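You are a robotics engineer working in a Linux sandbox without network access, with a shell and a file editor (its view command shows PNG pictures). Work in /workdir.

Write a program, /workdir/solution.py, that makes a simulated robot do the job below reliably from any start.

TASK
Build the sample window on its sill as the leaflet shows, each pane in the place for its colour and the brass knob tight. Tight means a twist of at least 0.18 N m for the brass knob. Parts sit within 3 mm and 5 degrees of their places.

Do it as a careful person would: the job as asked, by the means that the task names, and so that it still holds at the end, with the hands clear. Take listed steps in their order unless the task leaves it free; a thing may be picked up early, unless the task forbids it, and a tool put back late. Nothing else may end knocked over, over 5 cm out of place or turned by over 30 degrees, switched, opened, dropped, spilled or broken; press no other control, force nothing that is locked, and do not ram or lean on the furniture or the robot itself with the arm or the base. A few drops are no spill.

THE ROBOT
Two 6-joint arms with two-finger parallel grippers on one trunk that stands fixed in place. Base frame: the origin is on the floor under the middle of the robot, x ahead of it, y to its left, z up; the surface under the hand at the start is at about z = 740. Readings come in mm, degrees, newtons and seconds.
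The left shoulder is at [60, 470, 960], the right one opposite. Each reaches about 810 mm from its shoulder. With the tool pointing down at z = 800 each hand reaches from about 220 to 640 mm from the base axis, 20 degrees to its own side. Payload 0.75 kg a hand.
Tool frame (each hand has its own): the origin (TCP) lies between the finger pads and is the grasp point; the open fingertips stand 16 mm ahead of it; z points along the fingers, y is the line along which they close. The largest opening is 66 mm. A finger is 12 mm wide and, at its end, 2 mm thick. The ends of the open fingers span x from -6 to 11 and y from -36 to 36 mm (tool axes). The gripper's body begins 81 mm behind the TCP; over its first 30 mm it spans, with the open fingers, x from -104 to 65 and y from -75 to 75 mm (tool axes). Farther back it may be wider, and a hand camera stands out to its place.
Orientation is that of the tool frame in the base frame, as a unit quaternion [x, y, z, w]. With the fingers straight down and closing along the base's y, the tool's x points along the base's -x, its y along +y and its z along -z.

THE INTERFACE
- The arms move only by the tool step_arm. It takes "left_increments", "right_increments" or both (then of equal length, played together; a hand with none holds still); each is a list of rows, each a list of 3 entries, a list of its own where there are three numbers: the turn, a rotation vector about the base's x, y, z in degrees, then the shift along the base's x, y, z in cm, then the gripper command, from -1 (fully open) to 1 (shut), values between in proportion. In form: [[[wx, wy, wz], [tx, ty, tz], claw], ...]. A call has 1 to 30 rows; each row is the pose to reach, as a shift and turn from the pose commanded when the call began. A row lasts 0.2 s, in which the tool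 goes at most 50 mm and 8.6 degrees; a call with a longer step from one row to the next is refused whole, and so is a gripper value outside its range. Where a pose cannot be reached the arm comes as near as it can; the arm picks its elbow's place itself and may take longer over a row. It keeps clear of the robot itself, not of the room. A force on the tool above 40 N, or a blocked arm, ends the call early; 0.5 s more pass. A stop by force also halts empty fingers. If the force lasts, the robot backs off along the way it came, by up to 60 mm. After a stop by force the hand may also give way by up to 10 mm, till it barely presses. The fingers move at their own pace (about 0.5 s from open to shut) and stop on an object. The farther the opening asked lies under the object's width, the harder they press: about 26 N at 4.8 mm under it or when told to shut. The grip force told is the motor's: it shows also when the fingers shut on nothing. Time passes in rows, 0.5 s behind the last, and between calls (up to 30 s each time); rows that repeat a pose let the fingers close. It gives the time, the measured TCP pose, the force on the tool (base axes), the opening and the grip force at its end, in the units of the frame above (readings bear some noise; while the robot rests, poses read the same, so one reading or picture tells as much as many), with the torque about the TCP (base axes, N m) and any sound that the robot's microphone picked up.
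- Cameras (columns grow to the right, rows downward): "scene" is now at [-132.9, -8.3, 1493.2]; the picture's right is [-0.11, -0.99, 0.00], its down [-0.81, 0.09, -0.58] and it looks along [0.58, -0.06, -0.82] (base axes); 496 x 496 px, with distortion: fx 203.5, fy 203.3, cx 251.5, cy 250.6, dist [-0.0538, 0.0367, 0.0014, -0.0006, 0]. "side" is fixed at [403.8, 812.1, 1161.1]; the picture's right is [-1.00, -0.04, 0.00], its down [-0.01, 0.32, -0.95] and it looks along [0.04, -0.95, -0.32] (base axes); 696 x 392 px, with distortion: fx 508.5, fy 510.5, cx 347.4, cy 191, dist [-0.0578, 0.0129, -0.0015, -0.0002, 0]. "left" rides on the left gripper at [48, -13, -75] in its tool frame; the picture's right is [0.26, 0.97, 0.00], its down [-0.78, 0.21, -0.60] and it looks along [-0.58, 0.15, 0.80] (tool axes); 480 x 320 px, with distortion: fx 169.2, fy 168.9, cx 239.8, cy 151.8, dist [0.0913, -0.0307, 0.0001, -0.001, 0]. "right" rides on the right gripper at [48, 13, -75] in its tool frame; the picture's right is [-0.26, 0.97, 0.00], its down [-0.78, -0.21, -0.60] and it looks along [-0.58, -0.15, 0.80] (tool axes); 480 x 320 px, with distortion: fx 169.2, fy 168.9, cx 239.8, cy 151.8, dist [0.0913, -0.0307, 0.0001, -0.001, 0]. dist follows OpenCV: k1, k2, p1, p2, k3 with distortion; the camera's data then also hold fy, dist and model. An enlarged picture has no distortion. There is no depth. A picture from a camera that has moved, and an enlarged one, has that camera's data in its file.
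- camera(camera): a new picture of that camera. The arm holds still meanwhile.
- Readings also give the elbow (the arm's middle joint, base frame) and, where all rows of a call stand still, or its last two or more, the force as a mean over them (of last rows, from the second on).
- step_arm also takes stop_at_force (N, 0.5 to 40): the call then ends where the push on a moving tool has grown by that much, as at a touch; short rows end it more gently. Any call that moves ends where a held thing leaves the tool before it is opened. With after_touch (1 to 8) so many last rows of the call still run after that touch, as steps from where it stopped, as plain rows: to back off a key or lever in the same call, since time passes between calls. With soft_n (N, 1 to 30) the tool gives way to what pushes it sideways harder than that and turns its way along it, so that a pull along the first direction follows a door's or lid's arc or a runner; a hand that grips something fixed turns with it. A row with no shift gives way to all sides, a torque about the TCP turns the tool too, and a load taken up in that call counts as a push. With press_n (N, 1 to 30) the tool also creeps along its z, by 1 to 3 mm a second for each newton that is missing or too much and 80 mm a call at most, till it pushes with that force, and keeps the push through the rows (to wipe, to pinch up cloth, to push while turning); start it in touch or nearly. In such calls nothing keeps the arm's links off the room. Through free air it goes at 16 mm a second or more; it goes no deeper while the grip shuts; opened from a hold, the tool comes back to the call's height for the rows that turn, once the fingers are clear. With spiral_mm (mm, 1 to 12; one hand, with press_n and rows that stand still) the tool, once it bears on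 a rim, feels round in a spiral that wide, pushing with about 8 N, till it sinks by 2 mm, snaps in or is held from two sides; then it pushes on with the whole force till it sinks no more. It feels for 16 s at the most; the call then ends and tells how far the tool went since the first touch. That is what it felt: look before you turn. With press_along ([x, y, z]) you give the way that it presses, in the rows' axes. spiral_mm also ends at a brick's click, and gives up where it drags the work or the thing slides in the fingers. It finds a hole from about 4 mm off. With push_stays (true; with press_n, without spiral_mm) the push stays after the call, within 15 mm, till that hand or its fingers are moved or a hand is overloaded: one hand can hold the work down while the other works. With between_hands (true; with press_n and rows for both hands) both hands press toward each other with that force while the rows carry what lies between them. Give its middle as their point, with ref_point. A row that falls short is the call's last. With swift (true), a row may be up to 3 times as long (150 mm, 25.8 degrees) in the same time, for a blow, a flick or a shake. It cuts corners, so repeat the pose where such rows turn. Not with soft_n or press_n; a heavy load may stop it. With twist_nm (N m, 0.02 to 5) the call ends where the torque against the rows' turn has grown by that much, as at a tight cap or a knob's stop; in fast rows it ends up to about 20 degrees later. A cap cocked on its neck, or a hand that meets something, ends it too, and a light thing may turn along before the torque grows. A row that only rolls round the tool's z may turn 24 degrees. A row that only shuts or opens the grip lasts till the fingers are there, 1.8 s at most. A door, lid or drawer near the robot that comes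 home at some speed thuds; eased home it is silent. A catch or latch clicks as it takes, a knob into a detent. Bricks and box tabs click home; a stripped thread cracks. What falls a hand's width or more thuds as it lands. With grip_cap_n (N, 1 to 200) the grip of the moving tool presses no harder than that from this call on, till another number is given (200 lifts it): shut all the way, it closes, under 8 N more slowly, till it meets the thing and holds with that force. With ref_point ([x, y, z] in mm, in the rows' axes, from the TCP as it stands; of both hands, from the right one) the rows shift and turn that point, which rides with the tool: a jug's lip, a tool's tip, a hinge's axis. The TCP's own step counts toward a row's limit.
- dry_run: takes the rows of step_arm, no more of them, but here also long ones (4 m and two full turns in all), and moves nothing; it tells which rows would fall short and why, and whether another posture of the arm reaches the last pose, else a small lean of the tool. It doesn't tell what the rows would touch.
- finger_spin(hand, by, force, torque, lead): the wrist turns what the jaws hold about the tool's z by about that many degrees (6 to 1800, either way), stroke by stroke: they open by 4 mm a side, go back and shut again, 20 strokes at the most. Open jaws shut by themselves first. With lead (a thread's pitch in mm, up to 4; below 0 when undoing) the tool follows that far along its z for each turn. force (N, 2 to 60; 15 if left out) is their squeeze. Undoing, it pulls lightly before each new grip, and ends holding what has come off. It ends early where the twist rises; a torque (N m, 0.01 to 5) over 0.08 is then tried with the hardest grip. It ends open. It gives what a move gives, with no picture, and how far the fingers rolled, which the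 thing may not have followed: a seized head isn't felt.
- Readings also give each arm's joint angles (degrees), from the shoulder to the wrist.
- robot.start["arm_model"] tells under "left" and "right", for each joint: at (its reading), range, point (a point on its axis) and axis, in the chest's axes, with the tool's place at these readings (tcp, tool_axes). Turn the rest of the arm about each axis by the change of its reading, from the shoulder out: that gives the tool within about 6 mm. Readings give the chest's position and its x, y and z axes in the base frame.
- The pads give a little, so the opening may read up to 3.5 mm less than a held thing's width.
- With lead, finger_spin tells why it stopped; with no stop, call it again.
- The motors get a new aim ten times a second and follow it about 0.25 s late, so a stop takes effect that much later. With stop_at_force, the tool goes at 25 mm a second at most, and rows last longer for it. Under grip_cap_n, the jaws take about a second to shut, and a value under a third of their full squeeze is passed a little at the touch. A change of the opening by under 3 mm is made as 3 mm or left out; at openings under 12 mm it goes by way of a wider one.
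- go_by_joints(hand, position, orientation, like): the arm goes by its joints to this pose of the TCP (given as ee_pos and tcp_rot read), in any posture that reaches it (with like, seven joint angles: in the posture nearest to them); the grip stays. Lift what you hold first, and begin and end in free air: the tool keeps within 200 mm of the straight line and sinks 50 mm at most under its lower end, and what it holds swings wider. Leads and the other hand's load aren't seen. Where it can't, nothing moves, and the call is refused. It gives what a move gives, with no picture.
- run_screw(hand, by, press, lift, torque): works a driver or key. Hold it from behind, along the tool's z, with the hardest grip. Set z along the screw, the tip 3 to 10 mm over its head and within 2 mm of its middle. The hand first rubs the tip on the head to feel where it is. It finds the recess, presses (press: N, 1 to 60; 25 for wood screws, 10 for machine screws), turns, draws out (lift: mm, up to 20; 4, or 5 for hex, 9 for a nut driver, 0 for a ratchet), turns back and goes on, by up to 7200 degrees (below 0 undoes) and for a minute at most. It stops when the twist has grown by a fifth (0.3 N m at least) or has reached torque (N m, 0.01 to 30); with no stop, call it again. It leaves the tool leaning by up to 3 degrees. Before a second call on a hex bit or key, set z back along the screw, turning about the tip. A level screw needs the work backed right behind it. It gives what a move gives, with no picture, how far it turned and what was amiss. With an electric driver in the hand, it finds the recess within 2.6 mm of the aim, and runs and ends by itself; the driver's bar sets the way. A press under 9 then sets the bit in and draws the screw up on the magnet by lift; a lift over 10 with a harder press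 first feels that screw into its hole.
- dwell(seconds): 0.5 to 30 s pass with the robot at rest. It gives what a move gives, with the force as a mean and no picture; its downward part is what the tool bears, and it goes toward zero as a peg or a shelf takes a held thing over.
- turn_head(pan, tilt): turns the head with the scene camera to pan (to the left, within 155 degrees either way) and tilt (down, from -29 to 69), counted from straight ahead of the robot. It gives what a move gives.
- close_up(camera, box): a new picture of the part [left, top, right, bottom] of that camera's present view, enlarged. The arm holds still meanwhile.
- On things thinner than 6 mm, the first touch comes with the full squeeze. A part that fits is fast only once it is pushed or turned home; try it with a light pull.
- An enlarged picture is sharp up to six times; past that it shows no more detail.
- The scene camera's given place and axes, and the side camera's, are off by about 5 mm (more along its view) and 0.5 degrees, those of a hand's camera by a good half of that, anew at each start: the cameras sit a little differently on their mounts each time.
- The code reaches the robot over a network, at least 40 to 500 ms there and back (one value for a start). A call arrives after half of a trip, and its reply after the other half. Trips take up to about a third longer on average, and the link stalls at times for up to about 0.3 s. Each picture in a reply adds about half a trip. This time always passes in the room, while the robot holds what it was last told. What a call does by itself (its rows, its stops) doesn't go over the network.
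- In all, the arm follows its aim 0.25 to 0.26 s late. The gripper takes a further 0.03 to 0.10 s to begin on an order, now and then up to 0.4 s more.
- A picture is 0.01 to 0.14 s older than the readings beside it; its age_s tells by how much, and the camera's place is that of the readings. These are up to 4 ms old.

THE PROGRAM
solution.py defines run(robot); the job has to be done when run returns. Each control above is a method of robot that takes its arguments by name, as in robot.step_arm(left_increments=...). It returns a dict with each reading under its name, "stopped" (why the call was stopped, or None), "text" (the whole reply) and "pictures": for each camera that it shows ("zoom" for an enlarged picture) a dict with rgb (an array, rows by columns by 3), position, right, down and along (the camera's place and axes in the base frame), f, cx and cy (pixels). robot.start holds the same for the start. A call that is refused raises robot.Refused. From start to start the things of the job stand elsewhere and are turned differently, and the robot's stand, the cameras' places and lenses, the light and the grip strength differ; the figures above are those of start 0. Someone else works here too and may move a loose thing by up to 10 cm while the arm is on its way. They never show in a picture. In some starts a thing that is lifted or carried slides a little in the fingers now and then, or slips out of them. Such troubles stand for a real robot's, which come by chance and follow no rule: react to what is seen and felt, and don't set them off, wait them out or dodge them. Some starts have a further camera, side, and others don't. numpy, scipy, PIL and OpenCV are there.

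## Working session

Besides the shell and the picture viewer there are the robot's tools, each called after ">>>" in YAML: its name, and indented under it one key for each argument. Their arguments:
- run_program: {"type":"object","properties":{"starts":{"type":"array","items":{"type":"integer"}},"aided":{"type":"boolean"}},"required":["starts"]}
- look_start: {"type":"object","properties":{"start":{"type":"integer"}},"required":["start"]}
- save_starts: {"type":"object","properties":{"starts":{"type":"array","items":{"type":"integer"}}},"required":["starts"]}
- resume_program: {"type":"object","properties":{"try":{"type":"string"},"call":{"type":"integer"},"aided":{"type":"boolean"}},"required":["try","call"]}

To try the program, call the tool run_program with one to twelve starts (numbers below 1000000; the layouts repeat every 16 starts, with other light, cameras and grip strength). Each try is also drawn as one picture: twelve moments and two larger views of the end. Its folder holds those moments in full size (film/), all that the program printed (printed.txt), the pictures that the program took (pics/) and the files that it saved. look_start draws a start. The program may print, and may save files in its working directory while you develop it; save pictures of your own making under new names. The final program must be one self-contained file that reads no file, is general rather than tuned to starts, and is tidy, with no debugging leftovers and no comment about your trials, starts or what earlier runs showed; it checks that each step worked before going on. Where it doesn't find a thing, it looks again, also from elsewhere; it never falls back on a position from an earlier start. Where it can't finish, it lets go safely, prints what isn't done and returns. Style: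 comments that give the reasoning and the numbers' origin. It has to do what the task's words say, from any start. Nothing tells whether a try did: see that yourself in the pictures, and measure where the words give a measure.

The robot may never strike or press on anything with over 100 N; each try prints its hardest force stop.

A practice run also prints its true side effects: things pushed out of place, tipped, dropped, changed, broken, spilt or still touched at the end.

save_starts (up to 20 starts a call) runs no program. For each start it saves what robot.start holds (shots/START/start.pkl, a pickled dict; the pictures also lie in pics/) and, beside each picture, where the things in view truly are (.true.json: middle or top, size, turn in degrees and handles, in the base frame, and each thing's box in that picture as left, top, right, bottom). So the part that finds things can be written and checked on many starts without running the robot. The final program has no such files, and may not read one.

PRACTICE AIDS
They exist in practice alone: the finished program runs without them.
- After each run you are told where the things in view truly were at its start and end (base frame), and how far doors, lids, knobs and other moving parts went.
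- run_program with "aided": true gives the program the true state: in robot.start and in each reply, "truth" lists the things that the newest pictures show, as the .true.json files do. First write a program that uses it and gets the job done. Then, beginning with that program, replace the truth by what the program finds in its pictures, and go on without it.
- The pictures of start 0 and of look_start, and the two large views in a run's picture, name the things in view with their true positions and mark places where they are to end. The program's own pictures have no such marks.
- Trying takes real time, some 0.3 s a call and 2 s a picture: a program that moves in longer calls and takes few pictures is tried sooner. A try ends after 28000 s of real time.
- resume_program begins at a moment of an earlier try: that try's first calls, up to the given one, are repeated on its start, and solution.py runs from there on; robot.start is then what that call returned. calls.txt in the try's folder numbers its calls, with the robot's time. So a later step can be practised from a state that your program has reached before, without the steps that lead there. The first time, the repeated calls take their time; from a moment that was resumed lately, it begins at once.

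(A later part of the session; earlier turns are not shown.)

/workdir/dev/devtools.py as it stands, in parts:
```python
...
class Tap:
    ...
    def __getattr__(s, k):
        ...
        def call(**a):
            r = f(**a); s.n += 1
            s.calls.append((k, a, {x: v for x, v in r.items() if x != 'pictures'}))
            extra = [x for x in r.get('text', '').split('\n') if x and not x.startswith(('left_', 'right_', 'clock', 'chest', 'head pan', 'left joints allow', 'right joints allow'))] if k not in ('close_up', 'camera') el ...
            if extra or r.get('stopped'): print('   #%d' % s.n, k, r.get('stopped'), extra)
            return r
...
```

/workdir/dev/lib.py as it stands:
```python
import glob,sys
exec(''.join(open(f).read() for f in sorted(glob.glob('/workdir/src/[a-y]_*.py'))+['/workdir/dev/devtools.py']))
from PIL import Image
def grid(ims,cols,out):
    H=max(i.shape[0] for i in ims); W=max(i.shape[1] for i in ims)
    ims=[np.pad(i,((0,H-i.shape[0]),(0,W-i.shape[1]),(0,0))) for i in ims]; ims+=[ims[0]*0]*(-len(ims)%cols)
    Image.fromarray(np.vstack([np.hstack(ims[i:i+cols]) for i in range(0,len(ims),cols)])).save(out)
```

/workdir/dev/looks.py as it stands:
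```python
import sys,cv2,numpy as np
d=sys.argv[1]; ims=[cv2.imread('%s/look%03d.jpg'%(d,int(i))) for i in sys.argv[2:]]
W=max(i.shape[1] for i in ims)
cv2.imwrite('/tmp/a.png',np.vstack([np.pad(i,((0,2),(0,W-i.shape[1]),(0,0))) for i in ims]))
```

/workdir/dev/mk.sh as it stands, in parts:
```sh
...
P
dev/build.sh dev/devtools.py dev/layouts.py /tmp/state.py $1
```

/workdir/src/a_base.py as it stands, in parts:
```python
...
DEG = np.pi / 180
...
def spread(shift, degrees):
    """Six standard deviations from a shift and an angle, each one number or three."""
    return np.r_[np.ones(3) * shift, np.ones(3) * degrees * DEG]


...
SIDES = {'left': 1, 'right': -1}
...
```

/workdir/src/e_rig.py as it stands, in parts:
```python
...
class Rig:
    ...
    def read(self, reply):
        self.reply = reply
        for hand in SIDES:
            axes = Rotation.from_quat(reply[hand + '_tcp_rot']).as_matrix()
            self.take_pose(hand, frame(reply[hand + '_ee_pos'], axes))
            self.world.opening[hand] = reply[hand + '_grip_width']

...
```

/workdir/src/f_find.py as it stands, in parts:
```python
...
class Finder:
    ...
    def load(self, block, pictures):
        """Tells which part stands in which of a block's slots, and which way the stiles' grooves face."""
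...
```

```bash
cd /workdir && cat > dev/v.sh <<'E'
#!/bin/bash
# usage: v.sh DIR [from-step] [to-step] [all]
f=$1/printed.txt
awk -v a="${2:-0}" -v b="${3:-99}" '/^== /{s=($2=="end")?98:$2+0} (s>=a&&s<=b)' $f | grep -v '^$' | grep -v "None \['stops so far[^,]*, the hardest at [0-9]* N'\]" | if [ -z "$4" ]; then grep -v '^  look\|swoop\|seen\|search\|groove\|  q \[\|  width\|let go at'; else cat; fi | cut -c1-${W:-200}
E
chmod +x dev/v.sh; python3 - <<'E'
s=open('dev/devtools.py').read()
s=s.replace("'left joints allow', 'right joints allow'))","'left joints allow', 'right joints allow', 'stops so far'))")
open('dev/devtools.py','w').write(s)
E
W=230 dev/v.sh runs/027_start36 6 6 all | head -70
```

```text
== 06 (call 81, 182 s)
mullion L w24 at(0,132) tilt 20 az -84 camdn seat cost 0.5
  look 32 (#86) 0.3s s l l blue 3 0.32, far stile 205 0.61, frosted 1 0.70, knob 11 0.01, left 75 0.86, mullion 459 0.50, near stile 202 0.73, pane block 10 0.35, post block 160 0.58, second bar 45 0.87, sill 301 0.26
  look 33 (#86) 0.4s s l l blue 3 0.25, far stile 200 0.66, frosted 1 0.05, knob 12 0.04, left 78 0.88, mullion 417 0.58, near stile 201 0.67, pane block 11 0.19, post block 160 0.58, second bar 45 0.87, sill 321 0.45
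  look 34 (#90) 0.3s s l l blue 4 0.47, far stile 196 0.55, frosted 1 0.61, knob 11 0.06, left 93 0.89, mullion 462 0.50, near stile 202 0.71, pane block 7 0.50, post block 161 0.59, second bar 45 0.87, sill 266 0.31
  look 35 (#90) 0.4s s l l blue 4 0.47, far stile 193 0.57, frosted 1 0.90, knob 10 0.09, left 93 0.89, mullion 447 0.57, near stile 202 0.71, pane block 8 0.46, post block 159 0.59, second bar 45 0.87, sill 272 0.30
   width 23.1 33.1 off [ 0.17  0.17  1.02  0.09  0.06 -0.06]
  look 36 (#96) 0.3s s l l far stile 279 0.66, knob 3 0.00, left 25 0.87, mullion 406 0.43, near stile 279 0.58, pane block 8 0.51, post block 113 0.55, rail 10 0.09, second bar 1 0.00, sill 92 0.46
  look 37 (#96) 0.4s s l l far stile 278 0.65, knob 3 0.00, left 25 0.87, mullion 395 0.43, near stile 277 0.59, pane block 8 0.50, post block 113 0.55, rail 11 0.11, second bar 1 0.00, sill 94 0.47
  look 38 (#101) 0.5s s s l l first bar 8 0.44, frosted 1 0.81, left 10 0.85, mullion 481 0.72, pane block 3 0.53, rail 501 0.84, sill 962 0.66
      seen 0.72 [-5.75 -0.39 34.08] tilt [ 0.57  0.58 -0.97] hand [-3.36  0.79  1.31  0.33 -0.04 -0.6 ] [8.6, -9.9, 3.0]
   q [-44.79  36.66  60.43 -15.65  72.73  51.09] fall 0
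     swoop [0.73 0.21 5.02]
  look 39 (#108) 0.3s s s l l frosted 3 0.38, left 10 0.86, mullion 379 0.64, pane block 3 0.11, rail 504 0.83, sill 929 0.66
  look 40 (#108) 0.5s s s l l frosted 3 0.41, left 10 0.86, mullion 475 0.65, pane block 3 0.06, rail 504 0.83, sill 927 0.66
      seen 0.64 [-0.27 -0.6   4.43] tilt [-0.08  0.17 -0.19] hand [-3.29  0.79  1.52  0.1  -0.09 -0.88] [4.2, -3.4, 5.9]
     swoop [-0.66  0.54  6.66]
  look 41 (#114) 0.2s s s l l frosted 3 0.48, left 10 0.82, mullion 392 0.63, pane block 3 0.04, rail 504 0.83, sill 927 0.66
  look 42 (#114) 0.3s s s l l frosted 3 0.50, left 10 0.82, mullion 415 0.63, pane block 3 0.05, rail 504 0.83, sill 927 0.66
      seen 0.63 [-0.93 -0.02  5.47] tilt [-0.13 -0.07  0.14] hand [-3.19  0.85  1.45  0.04 -0.11 -0.93] [4.7, -3.4, 6.4]
     swoop [-0.44  0.08  1.23]
  look 43 (#121) 0.4s s s l l frosted 3 0.33, left 11 0.86, mullion 393 0.72, pane block 3 0.26, rail 504 0.83, sill 896 0.66
      seen 0.72 [ 0.26  0.19 -1.14] tilt [-0.42  0.67  0.09] hand [-2.49  0.54  1.06 -0.53 -1.16 -0.64] [7.1, -3.2, 9.1]
  look 44 (#126) 0.3s s s l l blue 1 0.14, first bar 2 0.39, frosted 3 0.30, left 11 0.86, mullion 430 0.74, pane block 3 0.25, rail 504 0.83, sill 887 0.66
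      seen 0.74 [ 0.33  0.29 -1.39] tilt [-0.59  1.18  0.49] hand [-2.08  0.33  0.98 -0.72 -2.13 -0.11] [12.6, -10.5, 13.6]
   MISSED
  look 45 (#131) 0.5s s s l l first bar 6 0.59, frosted 2 0.54, left 12 0.74, mullion 423 0.64, rail 501 0.84, sill 917 0.67
  look 46 (#131) 0.5s s s l l first bar 6 0.45, frosted 2 0.54, left 12 0.74, mullion 422 0.64, rail 501 0.84, sill 918 0.67
      seen 0.64 [-0.91  0.14 10.98] tilt [-0.04 -0.01 -1.05] hand [-2.48  0.52  1.38 -1.26 -2.08 -1.19] [-0.1, -0.3, -2.6]
     swoop [ 2.   -1.1   2.55]
     swoop [ 0.67 -0.26  2.28]
  look 47 (#140) 0.4s s s l l blue 3 0.01, first bar 6 0.87, frosted 3 0.34, left 11 0.86, mullion 434 0.71, pane block 3 0.33, rail 502 0.83, sill 891 0.65
      seen 0.71 [ 0.73 -1.37 -1.1 ] tilt [-0.29  0.44 -0.01] hand [-2.34  0.49  1.48 -1.59 -3.09 -0.9 ] [7.7, -6.7, 11.3]
  look 48 (#145) 0.3s s s l l blue 3 0.14, first bar 7 0.55, frosted 2 0.53, left 11 0.79, mullion 449 0.72, rail 501 0.84, sill 889 0.65
      seen 0.72 [ 0.7  -1.04 -1.08] tilt [-0.45  0.72  1.4 ] hand [-2.08  0.21  1.51 -1.28 -3.65  0.37] [7.1, -5.0, 11.3]
   MISSED
  look 49 (#150) 0.3s s s l l first bar 15 0.55, frosted 3 0.25, left 11 0.83, mullion 463 0.66, rail 501 0.84, sill 909 0.67
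  look 50 (#150) 0.3s s s l l first bar 15 0.55, frosted 2 0.21, left 11 0.83, mullion 468 0.67, rail 501 0.84, sill 909 0.67
      seen 0.66 [-1.01 -0.96 11.29] tilt [-0.09  0.32  0.25] hand [-1.91  0.12  1.65 -1.3  -3.99  0.53] [-1.9, 1.5, -4.2]
     swoop [ 0.23 -0.27  3.18]
     swoop [0.11 0.76 1.95]
  look 51 (#159) 0.4s s s l l first bar 6 0.15, frosted 3 0.12, left 12 0.82, mullion 457 0.65, pane block 1 0.01, rail 502 0.84, sill 883 0.67
  look 52 (#159) 0.4s s s l l first bar 6 0.14, frosted 3 0.12, left 12 0.82, mullion 455 0.66, pane block 1 0.00, rail 502 0.84, sill 883 0.67
      seen 0.65 [-0.35  0.29 -1.35] tilt [-0.16  0.49  0.27] hand [-1.29  0.03  1.69 -1.37 -4.87  0.68] [7.8, -5.4, 9.4]
  look 53 (#164) 0.3s s s l l first bar 14 0.62, frosted 3 0.21, left 11 0.86, mullion 438 0.74, pane block 1 0.00, rail 501 0.84, sill 881 0.67
      seen 0.74 [ 0.35  0.52 -1.42] tilt [-0.18  0.56  0.52] hand [-1.39  0.14  1.57 -1.42 -5.38  0.78] [9.1, -7.9, 12.1]
   MISSED
  look 54 (#169) 0.2s s s l l first bar 27 0.44, left 10 0.84, mullion 474 0.59, rail 503 0.84, sill 902 0.68
  look 55 (#169) 0.3s s s l l first bar 27 0.44, left 10 0.84, mullion 474 0.58, rail 503 0.84, sill 902 0.68
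      seen 0.59 [-0.6   0.63 12.64] tilt [-0.02 -0.17 -0.21] hand [-1.62  0.1   1.7  -1.49 -5.46  0.68] [-4.2, 5.0, -4.7]
     swoop [0.71 0.11 2.33]
  look 56 (#176) 0.4s s s l l first bar 19 0.47, frosted 2 0.46, left 9 0.86, mullion 483 0.65, rail 505 0.84, sill 875 0.66
  look 57 (#176) 0.4s s s l l first bar 19 0.50, frosted 1 0.00, left 9 0.86, mullion 484 0.65, rail 505 0.84, sill 875 0.66
      seen 0.65 [ 1.76  0.49 -1.39] tilt [0.25 0.17 0.  ] hand [-1.59 -0.02  1.6  -1.57 -6.19  0.77] [-0.2, 1.0, 5.8]
  look 58 (#181) 0.3s s s l l first bar 21 0.47, frosted 1 0.00, left 13 0.82, mullion 431 0.72, rail 503 0.84, sill 874 0.66
      seen 0.72 [ 1.59  0.42 -1.54] tilt [0.25 0.58 0.23] hand [-1.15  0.05  1.46 -1.49 -6.93  0.86] [6.0, -4.5, 11.7]
   MISSED
  look 59 (#186) 0.2s s s l l first bar 30 0.49, left 12 0.77, mullion 469 0.61, rail 500 0.85, sill 892 0.69
  look 60 (#186) 0.2s s s l l first bar 30 0.48, left 12 0.77, mullion 469 0.59, rail 500 0.85, sill 892 0.69
      seen 0.61 [ 0.69 -0.5  13.05] tilt [ 0.16 -0.09  0.07] hand [-1.23  0.02  1.22 -1.47 -7.01  0.83] [-9.0, 7.1, -5.3]
     swoop [0.36 0.7  2.18]
  look 61 (#193) 0.3s s s l l first bar 27 0.47, frosted 1 0.00, left 11 0.82, mullion 452 0.64, pane block 1 0.69, rail 503 0.84, sill 899 0.66
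  look 62 (#193) 0.4s s s l l first bar 22 0.44, frosted 1 0.00, left 12 0.83, mullion 468 0.67, rail 503 0.83, sill 892 0.66
      seen 0.64 [ 1.42  0.95 -1.79] tilt [ 0.21  0.11 -0.07] hand [-0.8   0.07  1.38 -1.61 -7.47  0.54] [4.8, -3.1, 9.1]
  look 63 (#198) 0.3s s s l l first bar 29 0.47, frosted 2 0.35, left 11 0.85, mullion 477 0.75, pane block 1 0.69, rail 503 0.84, sill 887 0.65
      seen 0.75 [ 1.79  0.61 -2.11] tilt [0.12 0.49 0.04] hand [-0.58 -0.05  1.   -1.7  -8.18  0.62] [6.9, -5.2, 11.3]
   MISSED
  look 64 (#203) 0.3s s s l l first bar 30 0.49, left 13 0.81, mullion 495 0.65, rail 500 0.84, sill 891 0.69
  look 65 (#203) 0.2s s s l l first bar 30 0.49, left 13 0.81, mullion 502 0.58, rail 500 0.84, sill 890 0.69
      seen 0.65 [ 0.11  0.32 12.85] tilt [ 0.15  0.12 -0.05] hand [-0.45 -0.    1.7  -1.66 -8.36  0.69] [0.9, -1.1, -2.5]
```

```bash
cd /workdir && python3 dev/tr.py runs/027_start36 8 44 sill mullion knob "post block" rail | cut -c1-200; python3 dev/looks.py runs/027_start36 38 43
```

```text
8 10 mullion [14.2  4.1  0.5] rail [11.9  4.4  0.4] knob [ 9.4  2.7 -0.3] post block [13.3  4.3 -0.1]
9 12 mullion [14.4  3.9  0.3] rail [11.5  4.2  0.5] knob [ 9.4  2.3 -0.4] post block [13.5  4.  -0.2]
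10 15 mullion [15.3  3.7  0.6] rail [12.4  4.4  0.4] knob [10.3  2.  -0.4] post block [14.7  3.9 -0.2] sill [12.9  3.3 -0.6]
11 18 mullion [17.3  2.8  0.4] rail [13.9  3.9  0.2] knob [11.8  0.8 -0.4] post block [16.9  3.  -0.4] sill [14.2  2.4 -0.5]
12 21 mullion [18.1  2.2  0.7] rail [14.4  3.4  0.4] knob [12.8  0.3 -0.5] post block [17.7  2.5 -0.1] sill [14.8  1.9 -0.3]
13 25 mullion [17.8  2.2  0.8] rail [14.3  3.4  0.3] knob [12.5  0.2 -0.4] post block [17.5  2.5 -0.1] sill [14.7  1.9 -0.4]
14 28 mullion [20.2  2.5  0.8] rail [15.2  4.   0.7] knob [13.7  0.1 -0.4] sill [15.8  2.2 -0.3] post block [19.6  2.9  0. ]
15 33 mullion [19.9  2.   0.8] rail [14.7  3.6  0.7] knob [13.3 -0.7 -0.6] post block [19.4  2.3  0. ]
16 36 mullion [20.1  1.6  0.8] rail [15.2  3.   0.7] knob [13.8 -1.1 -0.6] post block [19.6  1.9 -0. ] sill [15.7  1.2 -0.1]
17 39 mullion [20.   1.3  0.7] rail [14.9  2.8  0.7] knob [13.6 -1.4 -0.6] post block [19.5  1.6 -0. ] sill [15.5  1.  -0.1]
18 43 mullion [20.1  0.5  0.8] rail [14.8  2.   0.7] knob [14.1 -2.3 -0.8] sill [15.3  0.1 -0. ] post block [19.6  0.8 -0. ]
19 46 mullion [20.1  0.   0.8] rail [14.9  1.6  0.7] knob [14.1 -2.8 -0.8] sill [15.4 -0.4 -0. ] post block [19.7  0.3 -0. ]
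20 54 mullion [20.1  0.   0.8] rail [14.9  1.6  0.7] knob [14.1 -2.8 -0.8] sill [15.4 -0.4 -0. ] post block [19.7  0.3 -0. ]
21 54 mullion [20.   0.1  0.7] rail [14.7  1.7  0.7] knob [14.  -2.9 -0.7] sill [15.2 -0.4 -0.1] post block [19.5  0.3 -0.1]
22 58 mullion [20.   0.1  0.7] rail [14.7  1.7  0.7] knob [13.  -3.1 -0.7] sill [15.2 -0.4 -0.1] post block [19.5  0.3 -0.1]
23 58 mullion [19.7  0.3  0.7] rail [14.5  1.8  0.6] knob [10.5 -2.3 38.7] sill [15.  -0.3 -0.1] post block [19.3  0.5 -0.1]
24 65 mullion [19.7  0.3  0.7] rail [14.5  1.8  0.6] knob [13.5 -1.3 -1.3] sill [15.  -0.3 -0.1] post block [19.3  0.5 -0.1]
25 65 mullion [19.8  0.2  0.7] rail [14.5  1.8  0.6] knob [-243.1  238.     6.4] sill [15.  -0.3 -0.1] post block [19.3  0.4 -0.1]
26 70 mullion [19.8  0.2  0.7] rail [14.5  1.8  0.6] knob [ 14.9 -10.   -5.6] post block [19.3  0.4 -0.1] sill [15.  -0.3 -0.1]
27 70 mullion [19.4  0.5  0.7] rail [14.3  2.1  0.6] knob [ 14.5  -8.9 -38.9] post block [19.   0.8 -0.1] sill [14.8 -0.  -0.1]
28 74 mullion [19.4  0.5  0.7] rail [14.3  2.1  0.6] knob [ 15.5 -10.9  -4.9] post block [19.   0.8 -0.1] sill [14.8 -0.  -0.1]
29 74 mullion [19.4  0.6  0.7] rail [14.3  2.1  0.6] knob [ 14.6  -9.9 -18.2] post block [19.   0.8 -0.1] sill [14.8  0.  -0.1]
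30 81 mullion [19.4  0.6  0.7] rail [14.3  2.1  0.6] knob [ 15.6 -10.9  -0.2] post block [19.   0.8 -0.1] sill [14.8  0.  -0.1]
31 81 mullion [18.9  0.9  0.9] rail [14.   2.5  0.7] knob [ 16.2 -10.   -1. ] post block [18.5  1.2  0.1] sill [14.4  0.4 -0. ]
32 86 mullion [18.9  0.9  0.9] rail [14.   2.5  0.7] knob [ 16.2 -10.   -1. ] post block [18.5  1.2  0.1] sill [14.4  0.4 -0. ]
33 86 mullion [18.6  1.   0.9] rail [13.7  2.4  0.7] knob [ 15.9 -10.1  -1. ] post block [18.2  1.3 -0. ] sill [14.2  0.5  0. ]
34 90 mullion [18.6  1.   0.9] rail [13.7  2.4  0.7] knob [ 15.9 -10.1  -1. ] post block [18.2  1.3 -0. ] sill [14.2  0.5  0. ]
35 90 mullion [18.5  2.  48.4] rail [13.6  2.4  0.7] knob [ 15.8 -10.1  -1.1] post block [18.   1.3 -0.1] sill [14.1  0.4  0.1]
36 96 mullion [18.5  1.   1.4] rail [13.6  2.4  0.7] knob [ 15.8 -10.1  -1.1] post block [18.   0.3 -0.1] sill [14.1  0.4  0.1]
37 96 mullion [  11.2 -258.5   11.5] rail [13.4  2.4  0.7] knob [ 15.5 -10.1  -1.1] post block [17.7  0.5 -0.2] sill [13.8  0.5  0.1]
38 101 mullion [ 19.8  -6.5 -29.8] rail [13.4  1.9  0.7] knob [ 15.3 -10.5  -1.1] sill [13.8  0.1  0.1] post block [17.7  0.1 -0.2]
39 108 mullion [18.8 -1.5 -0.8] rail [13.4  1.9  0.7] knob [ 15.3 -10.5  -1.1] sill [13.8  0.1  0.1] post block [17.7  0.1 -0.2]
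40 108 mullion [19.4 -0.1  0.3] rail [13.3  1.7  0.7] knob [ 15.3 -10.7  -1.1] sill [13.8 -0.1  0.1] post block [17.6 -0.  -0.2]
41 114 mullion [18.4 -1.1 -0.7] rail [13.3  1.7  0.7] knob [ 15.3 -10.7  -1.1] sill [13.8 -0.1  0.1] post block [17.6 -0.  -0.2]
42 114 mullion [19.2 -3.6 -7.8] rail [13.4  1.6  0.7] knob [ 15.3 -10.8  -1.1] sill [13.8 -0.2  0.1] post block [17.7 -0.1 -0.2]
43 121 mullion [19.7 -3.4 -0.8] rail [13.4  1.4  0.7] knob [ 15.4 -10.9  -1.1] sill [13.8 -0.4  0.1] post block [17.8 -0.3 -0.2]
44 126 mullion [18.7  1.2 11.2] rail [13.5  1.2  0.7] knob [ 15.4 -11.1  -1.2] sill [13.9 -0.6  0.1] post block [17.8 -0.5 -0.2]
```

View /tmp/a.png

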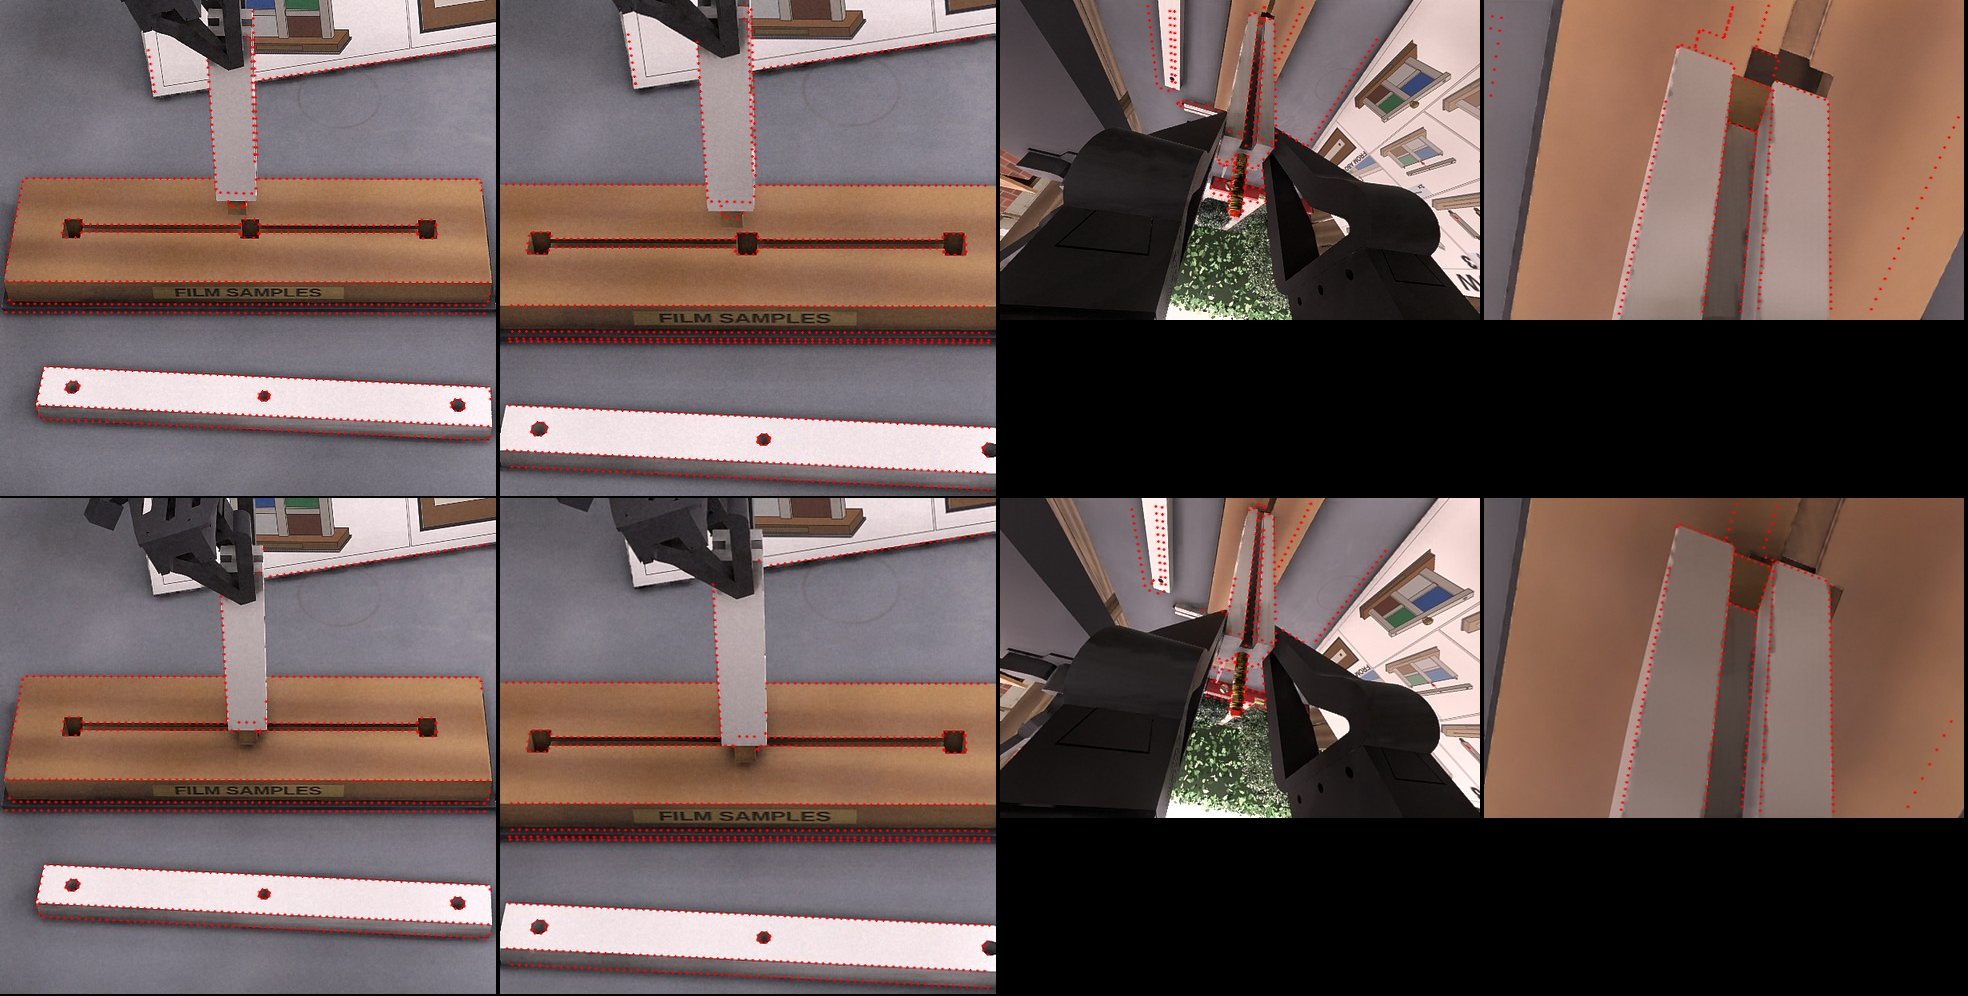

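```bash
cd /workdir && W=260 dev/v.sh runs/027_start36 0 0 all | head -40; python3 dev/tr.py runs/027_start36 0 8 sill mullion knob "post block" rail | cut -c1-200; python3 dev/looks.py runs/027_start36 9 10 11 12
```

```text
   search leaflet 4.3 0.47
   search level 3.3 0.23
   search leaflet 4.3 0.49
  look 0 (#10) 0.1s s s s s leaflet 161 0.89
   search level 3.3 0.23
  look 1 (#10) 0.1s s s s s level 161 0.51
   search sill 5.7 0.35
   search post block 3.3 0.25
   search pane block 4.2 0.27
   search rail 4.8 0.34
   search first bar 6.4 0.31
   search second bar 6.5 0.31
   search knob 4.4 0.27
   search sill 5.7 0.35
  look 2 (#10) 0.1s s s s sill 307 0.76
   search pane block 4.3 0.27
  look 3 (#10) 0.2s s s s blue 53 0.61, bronze 49 0.70, frosted 53 0.59, green 37 0.54, pane block 138 0.74, sill 306 0.76
   search post block 3.4 0.26
  look 4 (#10) 0.3s s s s blue 53 0.62, bronze 49 0.71, far stile 41 0.85, frosted 53 0.60, green 37 0.53, mullion 69 0.82, near stile 55 0.85, pane block 139 0.73, post block 123 0.77, sill 306 0.77
   groove [-1.2   1.53]
   groove [ 5.26 -0.4 ]
   search rail 5.1 0.34
  look 5 (#10) 0.4s s s s blue 53 0.62, bronze 49 0.70, far stile 37 0.89, frosted 53 0.63, green 36 0.51, mullion 69 0.84, near stile 56 0.91, pane block 138 0.74, post block 122 0.83, rail 195 0.83, sill 306 0.77
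   search second bar 4.6 0.24
   search first bar 4.6 0.24
  look 6 (#10) 0.2s s s s blue 53 0.62, bronze 49 0.70, far stile 38 0.92, first bar 103 0.84, frosted 53 0.60, green 36 0.49, mullion 69 0.81, near stile 56 0.92, pane block 137 0.75, post block 122 0.83, rail 195 0.83, sill 306 0.77
   search second bar 3.7 0.3
  look 7 (#10) 0.2s s s s blue 53 0.62, bronze 49 0.69, far stile 37 0.92, first bar 103 0.82, frosted 53 0.61, green 36 0.49, mullion 69 0.84, near stile 56 0.92, pane block 137 0.75, post block 122 0.83, rail 194 0.83, second bar 58 0.84, sill 306 0.77
   search knob 4.7 0.27
  look 8 (#10) 0.1s s s s blue 53 0.62, bronze 49 0.69, far stile 37 0.92, first bar 103 0.83, frosted 53 0.61, green 35 0.49, knob 26 0.64, mullion 69 0.85, near stile 56 0.92, pane block 137 0.75, post block 122 0.83, rail 194 0.83, second bar 58 0.85, sill 
  look 9 (#12) 0.2s l r blue 9 0.95, bronze 17 0.55, far stile 30 0.40, first bar 38 0.62, frosted 9 0.95, green 15 0.64, knob 7 0.33, left 36 0.88, mullion 34 0.33, near stile 31 0.20, pane block 29 0.77, post block 29 0.21, rail 46 0.77, right 37 0.94, sill 
  look 10 (#15) 0.3s l l far stile 40 0.66, knob 17 0.15, left 83 0.87, mullion 50 0.49, near stile 35 0.34, post block 23 0.18, rail 72 0.35, sill 200 0.51
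  look 11 (#18) 0.3s l l blue 5 0.06, bronze 5 0.37, far stile 13 0.36, first bar 93 0.50, frosted 5 0.22, green 4 0.24, left 91 0.92, mullion 38 0.16, near stile 29 0.39, pane block 36 0.44, post block 47 0.17, rail 158 0.58, sill 287 0.45
  look 12 (#21) 0.2s l l far stile 10 0.94, left 34 0.95, mullion 12 0.70, near stile 20 0.86, post block 27 0.74, rail 4 0.51, second bar 30 0.67, sill 421 0.78
  look 13 (#25) 0.2s l l bronze 6 0.15, first bar 27 0.34, green 4 0.09, knob 38 0.10, left 95 0.86, mullion 10 0.00, near stile 25 0.20, pane block 16 0.33, post block 24 0.21, rail 82 0.05, sill 494 0.10
  look 14 (#28) 0.2s l l knob 40 0.41, left 80 0.88, near stile 6 0.34, post block 37 0.77, rail 40 0.20, sill 308 0.83
  look 15 (#33) 0.2s r r blue 15 0.38, bronze 7 0.68, first bar 89 0.82, frosted 38 0.63, green 11 0.95, knob 6 0.62, pane block 26 0.80, rail 48 0.89, right 91 0.89, sill 107 0.70
  look 16 (#36) 0.2s r r blue 26 0.63, bronze 27 0.52, far stile 23 0.83, first bar 28 0.62, frosted 16 0.24, green 27 0.50, mullion 22 0.86, near stile 24 0.61, pane block 27 0.55, post block 32 0.81, rail 122 0.87, right 92 0.93, second bar 6 0.78, sill 299 
  look 17 (#39) 0.2s r r blue 5 0.96, bronze 25 0.60, first bar 99 0.88, frosted 5 0.93, green 23 0.50, pane block 29 0.73, right 36 0.91, sill 393 0.69
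  look 18 (#43) 0.2s r r bronze 1 0.85, first bar 35 0.70, frosted 21 0.52, green 39 0.51, knob 30 0.57, near stile 9 0.93, pane block 13 0.19, post block 8 0.81, rail 95 0.73, right 90 0.90, second bar 6 0.56, sill 432 0.77
0 10 
1 10 
2 10 
3 10 mullion [14.9  3.6  0.5] post block [14.9  3.6  0. ]
4 10 mullion [14.2  4.2  0.5] rail [14.4  3.3  0. ] post block [13.3  4.7 -0. ]
5 10 mullion [14.3  4.1  0.5] rail [11.9  4.5  0.1] post block [13.4  4.4 -0.1]
6 10 mullion [14.1  4.   0.5] rail [11.9  4.3  0.2] post block [13.3  4.2 -0.1]
7 10 mullion [14.2  4.1  0.5] rail [11.9  4.3  0.3] knob [ 9.6  3.  -0.2] post block [13.3  4.3 -0.1]
8 10 mullion [14.2  4.1  0.5] rail [11.9  4.4  0.4] knob [ 9.4  2.7 -0.3] post block [13.3  4.3 -0.1]
```

View /tmp/a.png

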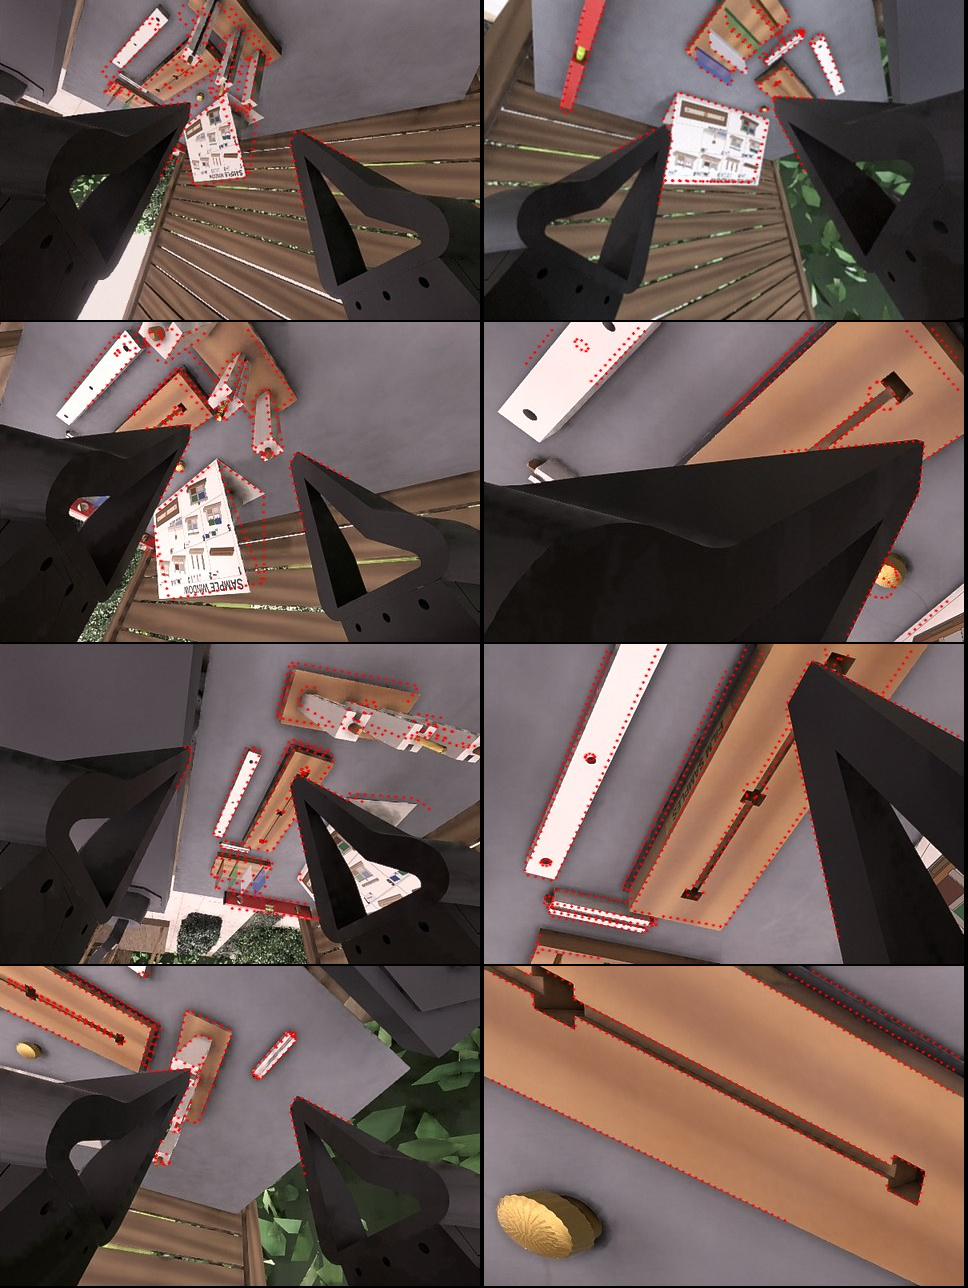

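```bash
cd /workdir && for s in 40 42; do echo "=== $s"; W=170 dev/v.sh runs/027_start$s | grep -v '^== \|   left \[' | head -60; done
```

```text
=== 40
fetch knob R w27 at(0,20) tilt 35 az 24 camdn [350. -20.]
   laid [ 0.38  2.29  0.12  0.21 -0.26  0.12]
pull pane block [-19.87   2.27   0.05]
   SHIFTED bronze 0.6286978669356587 0.7758869940135432 [ 0.32  0.78 -0.79 -0.4  -0.02 -0.06]
   pulled [  0.12 -19.61  -0.21  -0.     0.06   0.03]
mullion L w26 at(0,132) tilt 30 az -14 camup pass cost 4.4
mullion R w26 at(0,57) tilt 50 az 89 camup seat cost 2.2
   MISSED
   MISSED
far stile L w26 at(0,85) tilt 30 az -14 camdn seat cost 2.3
near stile L w26 at(0,35) tilt 60 az -14 camup pass cost 3.3
SETBACK the left arm has no free way
near stile L w24 at(0,60) tilt 50 az -104 camup pass cost 3.4
near stile R w23 at(1,130) tilt 30 az 90 camup seat cost 0.9
bronze R w5 at(0,28) tilt 40 az 84 camup seat cost 7.3
frosted R w5 at(0,28) tilt 70 az 83 camdn seat cost 13.2
   SHIFTED frosted 0.4397516649101345 0.6247510118341495 [-0.36  0.42 -0.6  -0.46  0.35  0.37]
second bar R w20 at(34,8) tilt 10 az 78 camup pass cost 11.5
second bar L w19 at(-16,9) tilt 24 az -123 camup seat cost 8.5
   MISSED
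first bar R w20 at(0,8) tilt 30 az 86 camup seat cost 5.4
green R w5 at(0,28) tilt 40 az 82 camup seat cost 1.9
   SHIFTED green 0.3833461269875156 0.5743553555860598 [-0.5  -1.57 -0.81  0.43  0.17 -0.34]
blue R w5 at(21,28) tilt 20 az 83 camup pass cost 9.0
SETBACK the blue is out of reach
blue L w5 at(-20,30) tilt 31 az -53 camdn seat cost 5.1
SETBACK the blue cannot be seated as it is held
SETBACK the blue is out of reach
SETBACK the blue is out of reach
SETBACK the blue is out of reach
Traceback (most recent call last):
  File "solution.py", line 2071, in run
    job.at = k; save_state(job, tap, '%02d' % k); job.attempt(*step)
                                                  ~~~~~~~~~~~^^^^^^^
  File "solution.py", line 1947, in attempt
    raise Setback(reason)
<run_path>.Setback: the blue is out of reach
=== 42
fetch knob R w27 at(0,20) tilt 25 az 39 camdn [ 260. -100.]
   laid [-0.91 -1.4   1.   -0.36  0.08 -0.12]
mullion L w24 at(0,132) tilt 20 az -67 camup seat cost 0.8
near stile L w26 at(0,132) tilt 10 az -158 camup seat cost 0.1
far stile L w24 at(0,35) tilt 60 az -68 camup pass cost 2.9
far stile R w24 at(1,133) tilt 13 az 67 cam seat cost 0.0
bronze R w5 at(0,28) tilt 9 az 93 camup seat cost 1.7
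   SHIFTED bronze 0.5456301575221274 0.7350200888833037 [ 0.41  0.29 -0.55 -0.61  0.41  0.15]
frosted R w5 at(42,28) tilt 61 az 97 camdn pass cost 6.2
frosted L w5 at(0,28) tilt 60 az -110 camup seat cost 1.9
first bar L w20 at(0,8) tilt 9 az -49 camup seat cost 0.7
second bar R w20 at(0,8) tilt 10 az 180 camup seat cost 0.4
green R w5 at(0,28) tilt 10 az 96 camup seat cost 0.2
blue R w5 at(0,28) tilt 40 az -82 camdn seat cost 2.0
rail R w28 at(0,4) tilt 20 az 93 camup seat cost 0.9
knob R w27 at(0,20) tilt 21 az 119 camdn seat cost 0.5
strokes R w27 at(0,16) tilt 45 az 0 camdn 150.0
   stroke 150 turned 0.42 height 5.8 stops 0 slips 0 20.9
   stroke 150 turned 0.83 height 5.0 stops 0 slips 0 20.8
   stroke 151 turned 1.25 height 4.4 stops 0 slips 0 21.1
   stroke 151 turned 1.67 height 4.1 stops 0 slips 0 20.4
   stroke 150 turned 2.09 height 4.0 stops 0 slips 0 20.8
   stroke 151 turned 2.51 height 3.6 stops 0 slips 0 20.9
   stroke 150 turned 2.92 height 3.0 stops 0 slips 0 21.0
   stroke 150 turned 3.34 height 3.1 stops 0 slips 0 21.1
   stroke 151 turned 3.76 height 2.1 stops 0 slips 0 21.0
   stroke 150 turned 4.18 height 1.8 stops 0 slips 0 20.4
   stroke 150 turned 4.60 height 1.4 stops 0 slips 0 21.4
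   stroke 150 turned 5.01 height 1.0 stops 0 slips 0 21.0
   stroke 150 turned 5.43 height 0.3 stops 0 slips 0 21.3
   stroke 150 turned 5.85 height 0.2 stops 0 slips 0 21.4
   stroke 151 turned 6.27 height 0.0 stops 0 slips 0 20.9
   stroke 150 turned 6.68 height -0.3 stops 0 slips 0 21.4
   #905 step_arm stopped in row 24 (right hand): the held thing left the tool; the commanded pose is now the measured one ['stopped in row 24 (right hand): the held thing
   stroke 151 turned 7.10 height -0.4 stops 1 slips 0 16.5
SETBACK the right hand does not get to its place
   MOVED post block 0.6307191462376459 [-0.21  2.04 -0.02 -0.03  0.01  0.1 ]
strokes R w27 at(0,16) tilt 45 az 0 camdn 150.0
   #935 step_arm stopped in row 30 (right hand): the held thing left the tool; the commanded pose is now the measured one ['stopped in row 30 (right hand): the held thing
   stroke 84 turned 0.23 height -0.3 stops 1 slips 0 16.3
SETBACK the knob is not between the fingers
strokes R w27 at(0,16) tilt 45 az 0 camdn 150.0
   #966 step_arm stopped in row 4 (right hand): the held thing left the tool; the commanded pose is now the measured one ['stopped in row 4 (right hand): the held thing l
SETBACK the right hand does not get to its place
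strokes R w27 at(0,16) tilt 45 az 0 camdn 150.0
SETBACK the knob is not between the fingers
strokes R w27 at(0,16) tilt 45 az 0 camdn 150.0
SETBACK the knob is not between the fingers
Traceback (most recent call last):
  File "solution.py", line 2071, in run
    job.at = k; save_state(job, tap, '%02d' % k); job.attempt(*step)
                                                  ~~~~~~~~~~~^^^^^^^
  File "solution.py", line 1947, in attempt
    raise Setback(reason)
<run_path>.Setback: the knob is not between the fingers
```

```bash
cd /workdir && cat > dev/shares.py <<'E'
exec(open('/workdir/dev/lib.py').read())
for d in sys.argv[1:]:
    L=pickle.load(open(d+'/log.pkl','rb')); out=[]
    for i,l in enumerate(L['looks']):
        if l['call']>50: break
        if l['pictures'][0]['camera']=='scene': continue
        o={k:v for k,v in l['out'].items() if k not in SIDES}; n=sum(v[0] for v in o.values())
        out.append('%s%.2f'%(l['pictures'][0]['camera'][0],sum(v[0]*v[1] for v in o.values())/max(n,1)))
    e=L['looks'][-1]['before']['errors']
    print(d[-2:],' '.join(out))
    for h in SIDES: print('     ',h[0],'zero',e[h,'zero']/DEG,'flex',e[h,'flex']/DEG,'tool',e[h,'tool']/spread(1,1))
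    print('      scene',e['scene']/spread(1,1))
E
python3 dev/shares.py runs/027_start*
```

```text
36 l0.53 l0.45 l0.44 l0.77 l0.11 l0.72 r0.75 r0.73 r0.72 r0.72 r0.77
      l zero [ 1.87  2.18 -2.31 -2.63 -0.84 -0.22] flex [ 0.    0.9  -0.79 -2.15  2.91 -0.  ] tool [ 1.57  0.53 -2.46 -0.33  0.29  0.17]
      r zero [-0.84  0.45 -0.51  1.19 -1.84 -2.64] flex [ 0.    0.34  0.05  0.18  0.07 -0.  ] tool [ 3.96  0.   -0.54  0.03 -0.09 -0.09]
      scene [ -6.44 -10.13  -8.89   0.08   0.52   0.56]
37 l0.75 l0.71 l0.78 l0.68 l0.75 l0.80 r0.75 r0.75 r0.67 r0.78 r0.79
      l zero [-1.07  0.25  0.08  2.76  0.01  1.02] flex [ 0.   -0.14  0.27  0.51  0.33 -0.  ] tool [ 2.91 -0.08 -0.88 -0.15 -0.25  0.06]
      r zero [-0.52 -0.2   0.51  1.09  0.42 -0.36] flex [ 0.   -0.12  0.32 -0.47 -0.23  0.  ] tool [ 3.36  0.89 -1.72 -0.27 -0.33 -0.12]
      scene [-5.24  0.74 -3.13  0.04 -0.16  0.03]
38 l0.79 l0.81 l0.78 l0.83 l0.80 l0.87 r0.74 r0.77 r0.72 r0.72 r0.79
      l zero [ 0.7  -0.33  0.12 -1.78  0.43 -1.09] flex [ 0.   -0.07  0.21 -0.21 -0.37 -0.  ] tool [ 3.42 -0.54 -0.75 -0.2  -0.14 -0.  ]
      r zero [ 0.11  0.23 -0.32 -0.74  0.72  1.2 ] flex [ 0.    0.14 -0.07  0.36 -0.09 -0.  ] tool [ 3.28 -0.53 -0.68 -0.03 -0.17 -0.02]
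      scene [10.9  -0.65 -5.35 -0.3  -0.15  0.59]
39 l0.75 l0.64 l0.76 l0.67 l0.71 l0.70 r0.65 r0.78 r0.70 r0.77 r0.77
      l zero [-1.19  0.28 -0.14  3.3  -0.11  1.91] flex [ 0.   -0.06  0.19 -0.24 -0.34  0.  ] tool [ 3.05 -0.49 -1.   -0.03 -0.23  0.19]
      r zero [-0.62 -0.18  0.6   1.66  0.12  1.98] flex [ 0.   -0.    0.57  0.19 -0.31  0.  ] tool [ 3.23 -0.06 -1.73 -0.26 -0.34 -0.08]
      scene [-4.66 -0.21 -3.84 -0.25 -0.02  0.3 ]
40 l0.77 l0.72 l0.76 l0.80 l0.83 l0.81 r0.79 r0.81 r0.76 r0.85 r0.80
      l zero [ 0.02  0.44 -0.19 -0.03  1.53 -1.78] flex [ 0.    0.07  0.38  0.08 -0.05  0.  ] tool [ 3.03 -0.74 -1.5   0.02 -0.43 -0.11]
      r zero [ 1.46  0.5  -0.36 -3.99  0.66  4.2 ] flex [ 0.    0.05 -0.1  -0.29  0.08 -0.  ] tool [ 2.94  0.1  -1.04  0.08 -0.43 -0.07]
      scene [ 5.45 -1.73 -4.39  0.36 -0.25  0.04]
41 l0.82 l0.72 l0.75 l0.69 l0.79 l0.76 r0.76 r0.81 r0.64 r0.85 r0.82
      l zero [ 1.15 -0.1   0.02 -2.1   0.37  3.7 ] flex [ 0.    0.02 -0.03 -0.28  0.05 -0.  ] tool [ 2.68  0.36 -1.52 -0.11 -0.31  0.14]
      r zero [ 0.73  0.1  -0.11 -0.97 -1.47 -1.8 ] flex [ 0.    0.01 -0.01 -0.44  0.17 -0.  ] tool [ 2.85  0.48 -1.67 -0.07 -0.43 -0.13]
      scene [ 4.33 -1.24  2.04 -0.08 -0.41 -0.35]
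42 l0.75 l0.75 l0.82 l0.77 l0.75 l0.88 r0.72 r0.79 r0.82 r0.75 r0.84
      l zero [-0.37  0.07 -0.23  0.54 -1.55  3.75] flex [ 0.    0.05 -0.44 -0.51 -0.27  0.  ] tool [ 2.93 -0.01 -2.56 -0.32 -0.33 -0.06]
      r zero [-1.1  -0.15  0.5   2.39 -0.9   3.82] flex [ 0.   -0.01  0.1   0.86  0.13 -0.  ] tool [ 3.19  0.55 -2.82 -0.09 -0.35  0.03]
      scene [-5.26 -3.69 -6.12 -0.16  0.55  0.55]
43 l0.80 l0.83 l0.76 l0.71 l0.84 l0.77 r0.81 r0.83 r0.71 r0.77 r0.75
      l zero [ 1.42 -0.57  0.69 -2.44  1.06 -0.7 ] flex [ 0.    0.07 -0.11  0.18 -0.49 -0.  ] tool [ 2.65 -0.36 -1.37 -0.19 -0.29  0.67]
      r zero [-0.7  -0.56  0.02  3.19  0.03  1.37] flex [ 0.   -0.21 -0.09  0.11 -0.63  0.  ] tool [ 2.71  0.35 -2.79 -0.07 -0.29 -0.3 ]
      scene [ 5.16 -3.68 -5.03 -0.09  0.03 -0.25]
```

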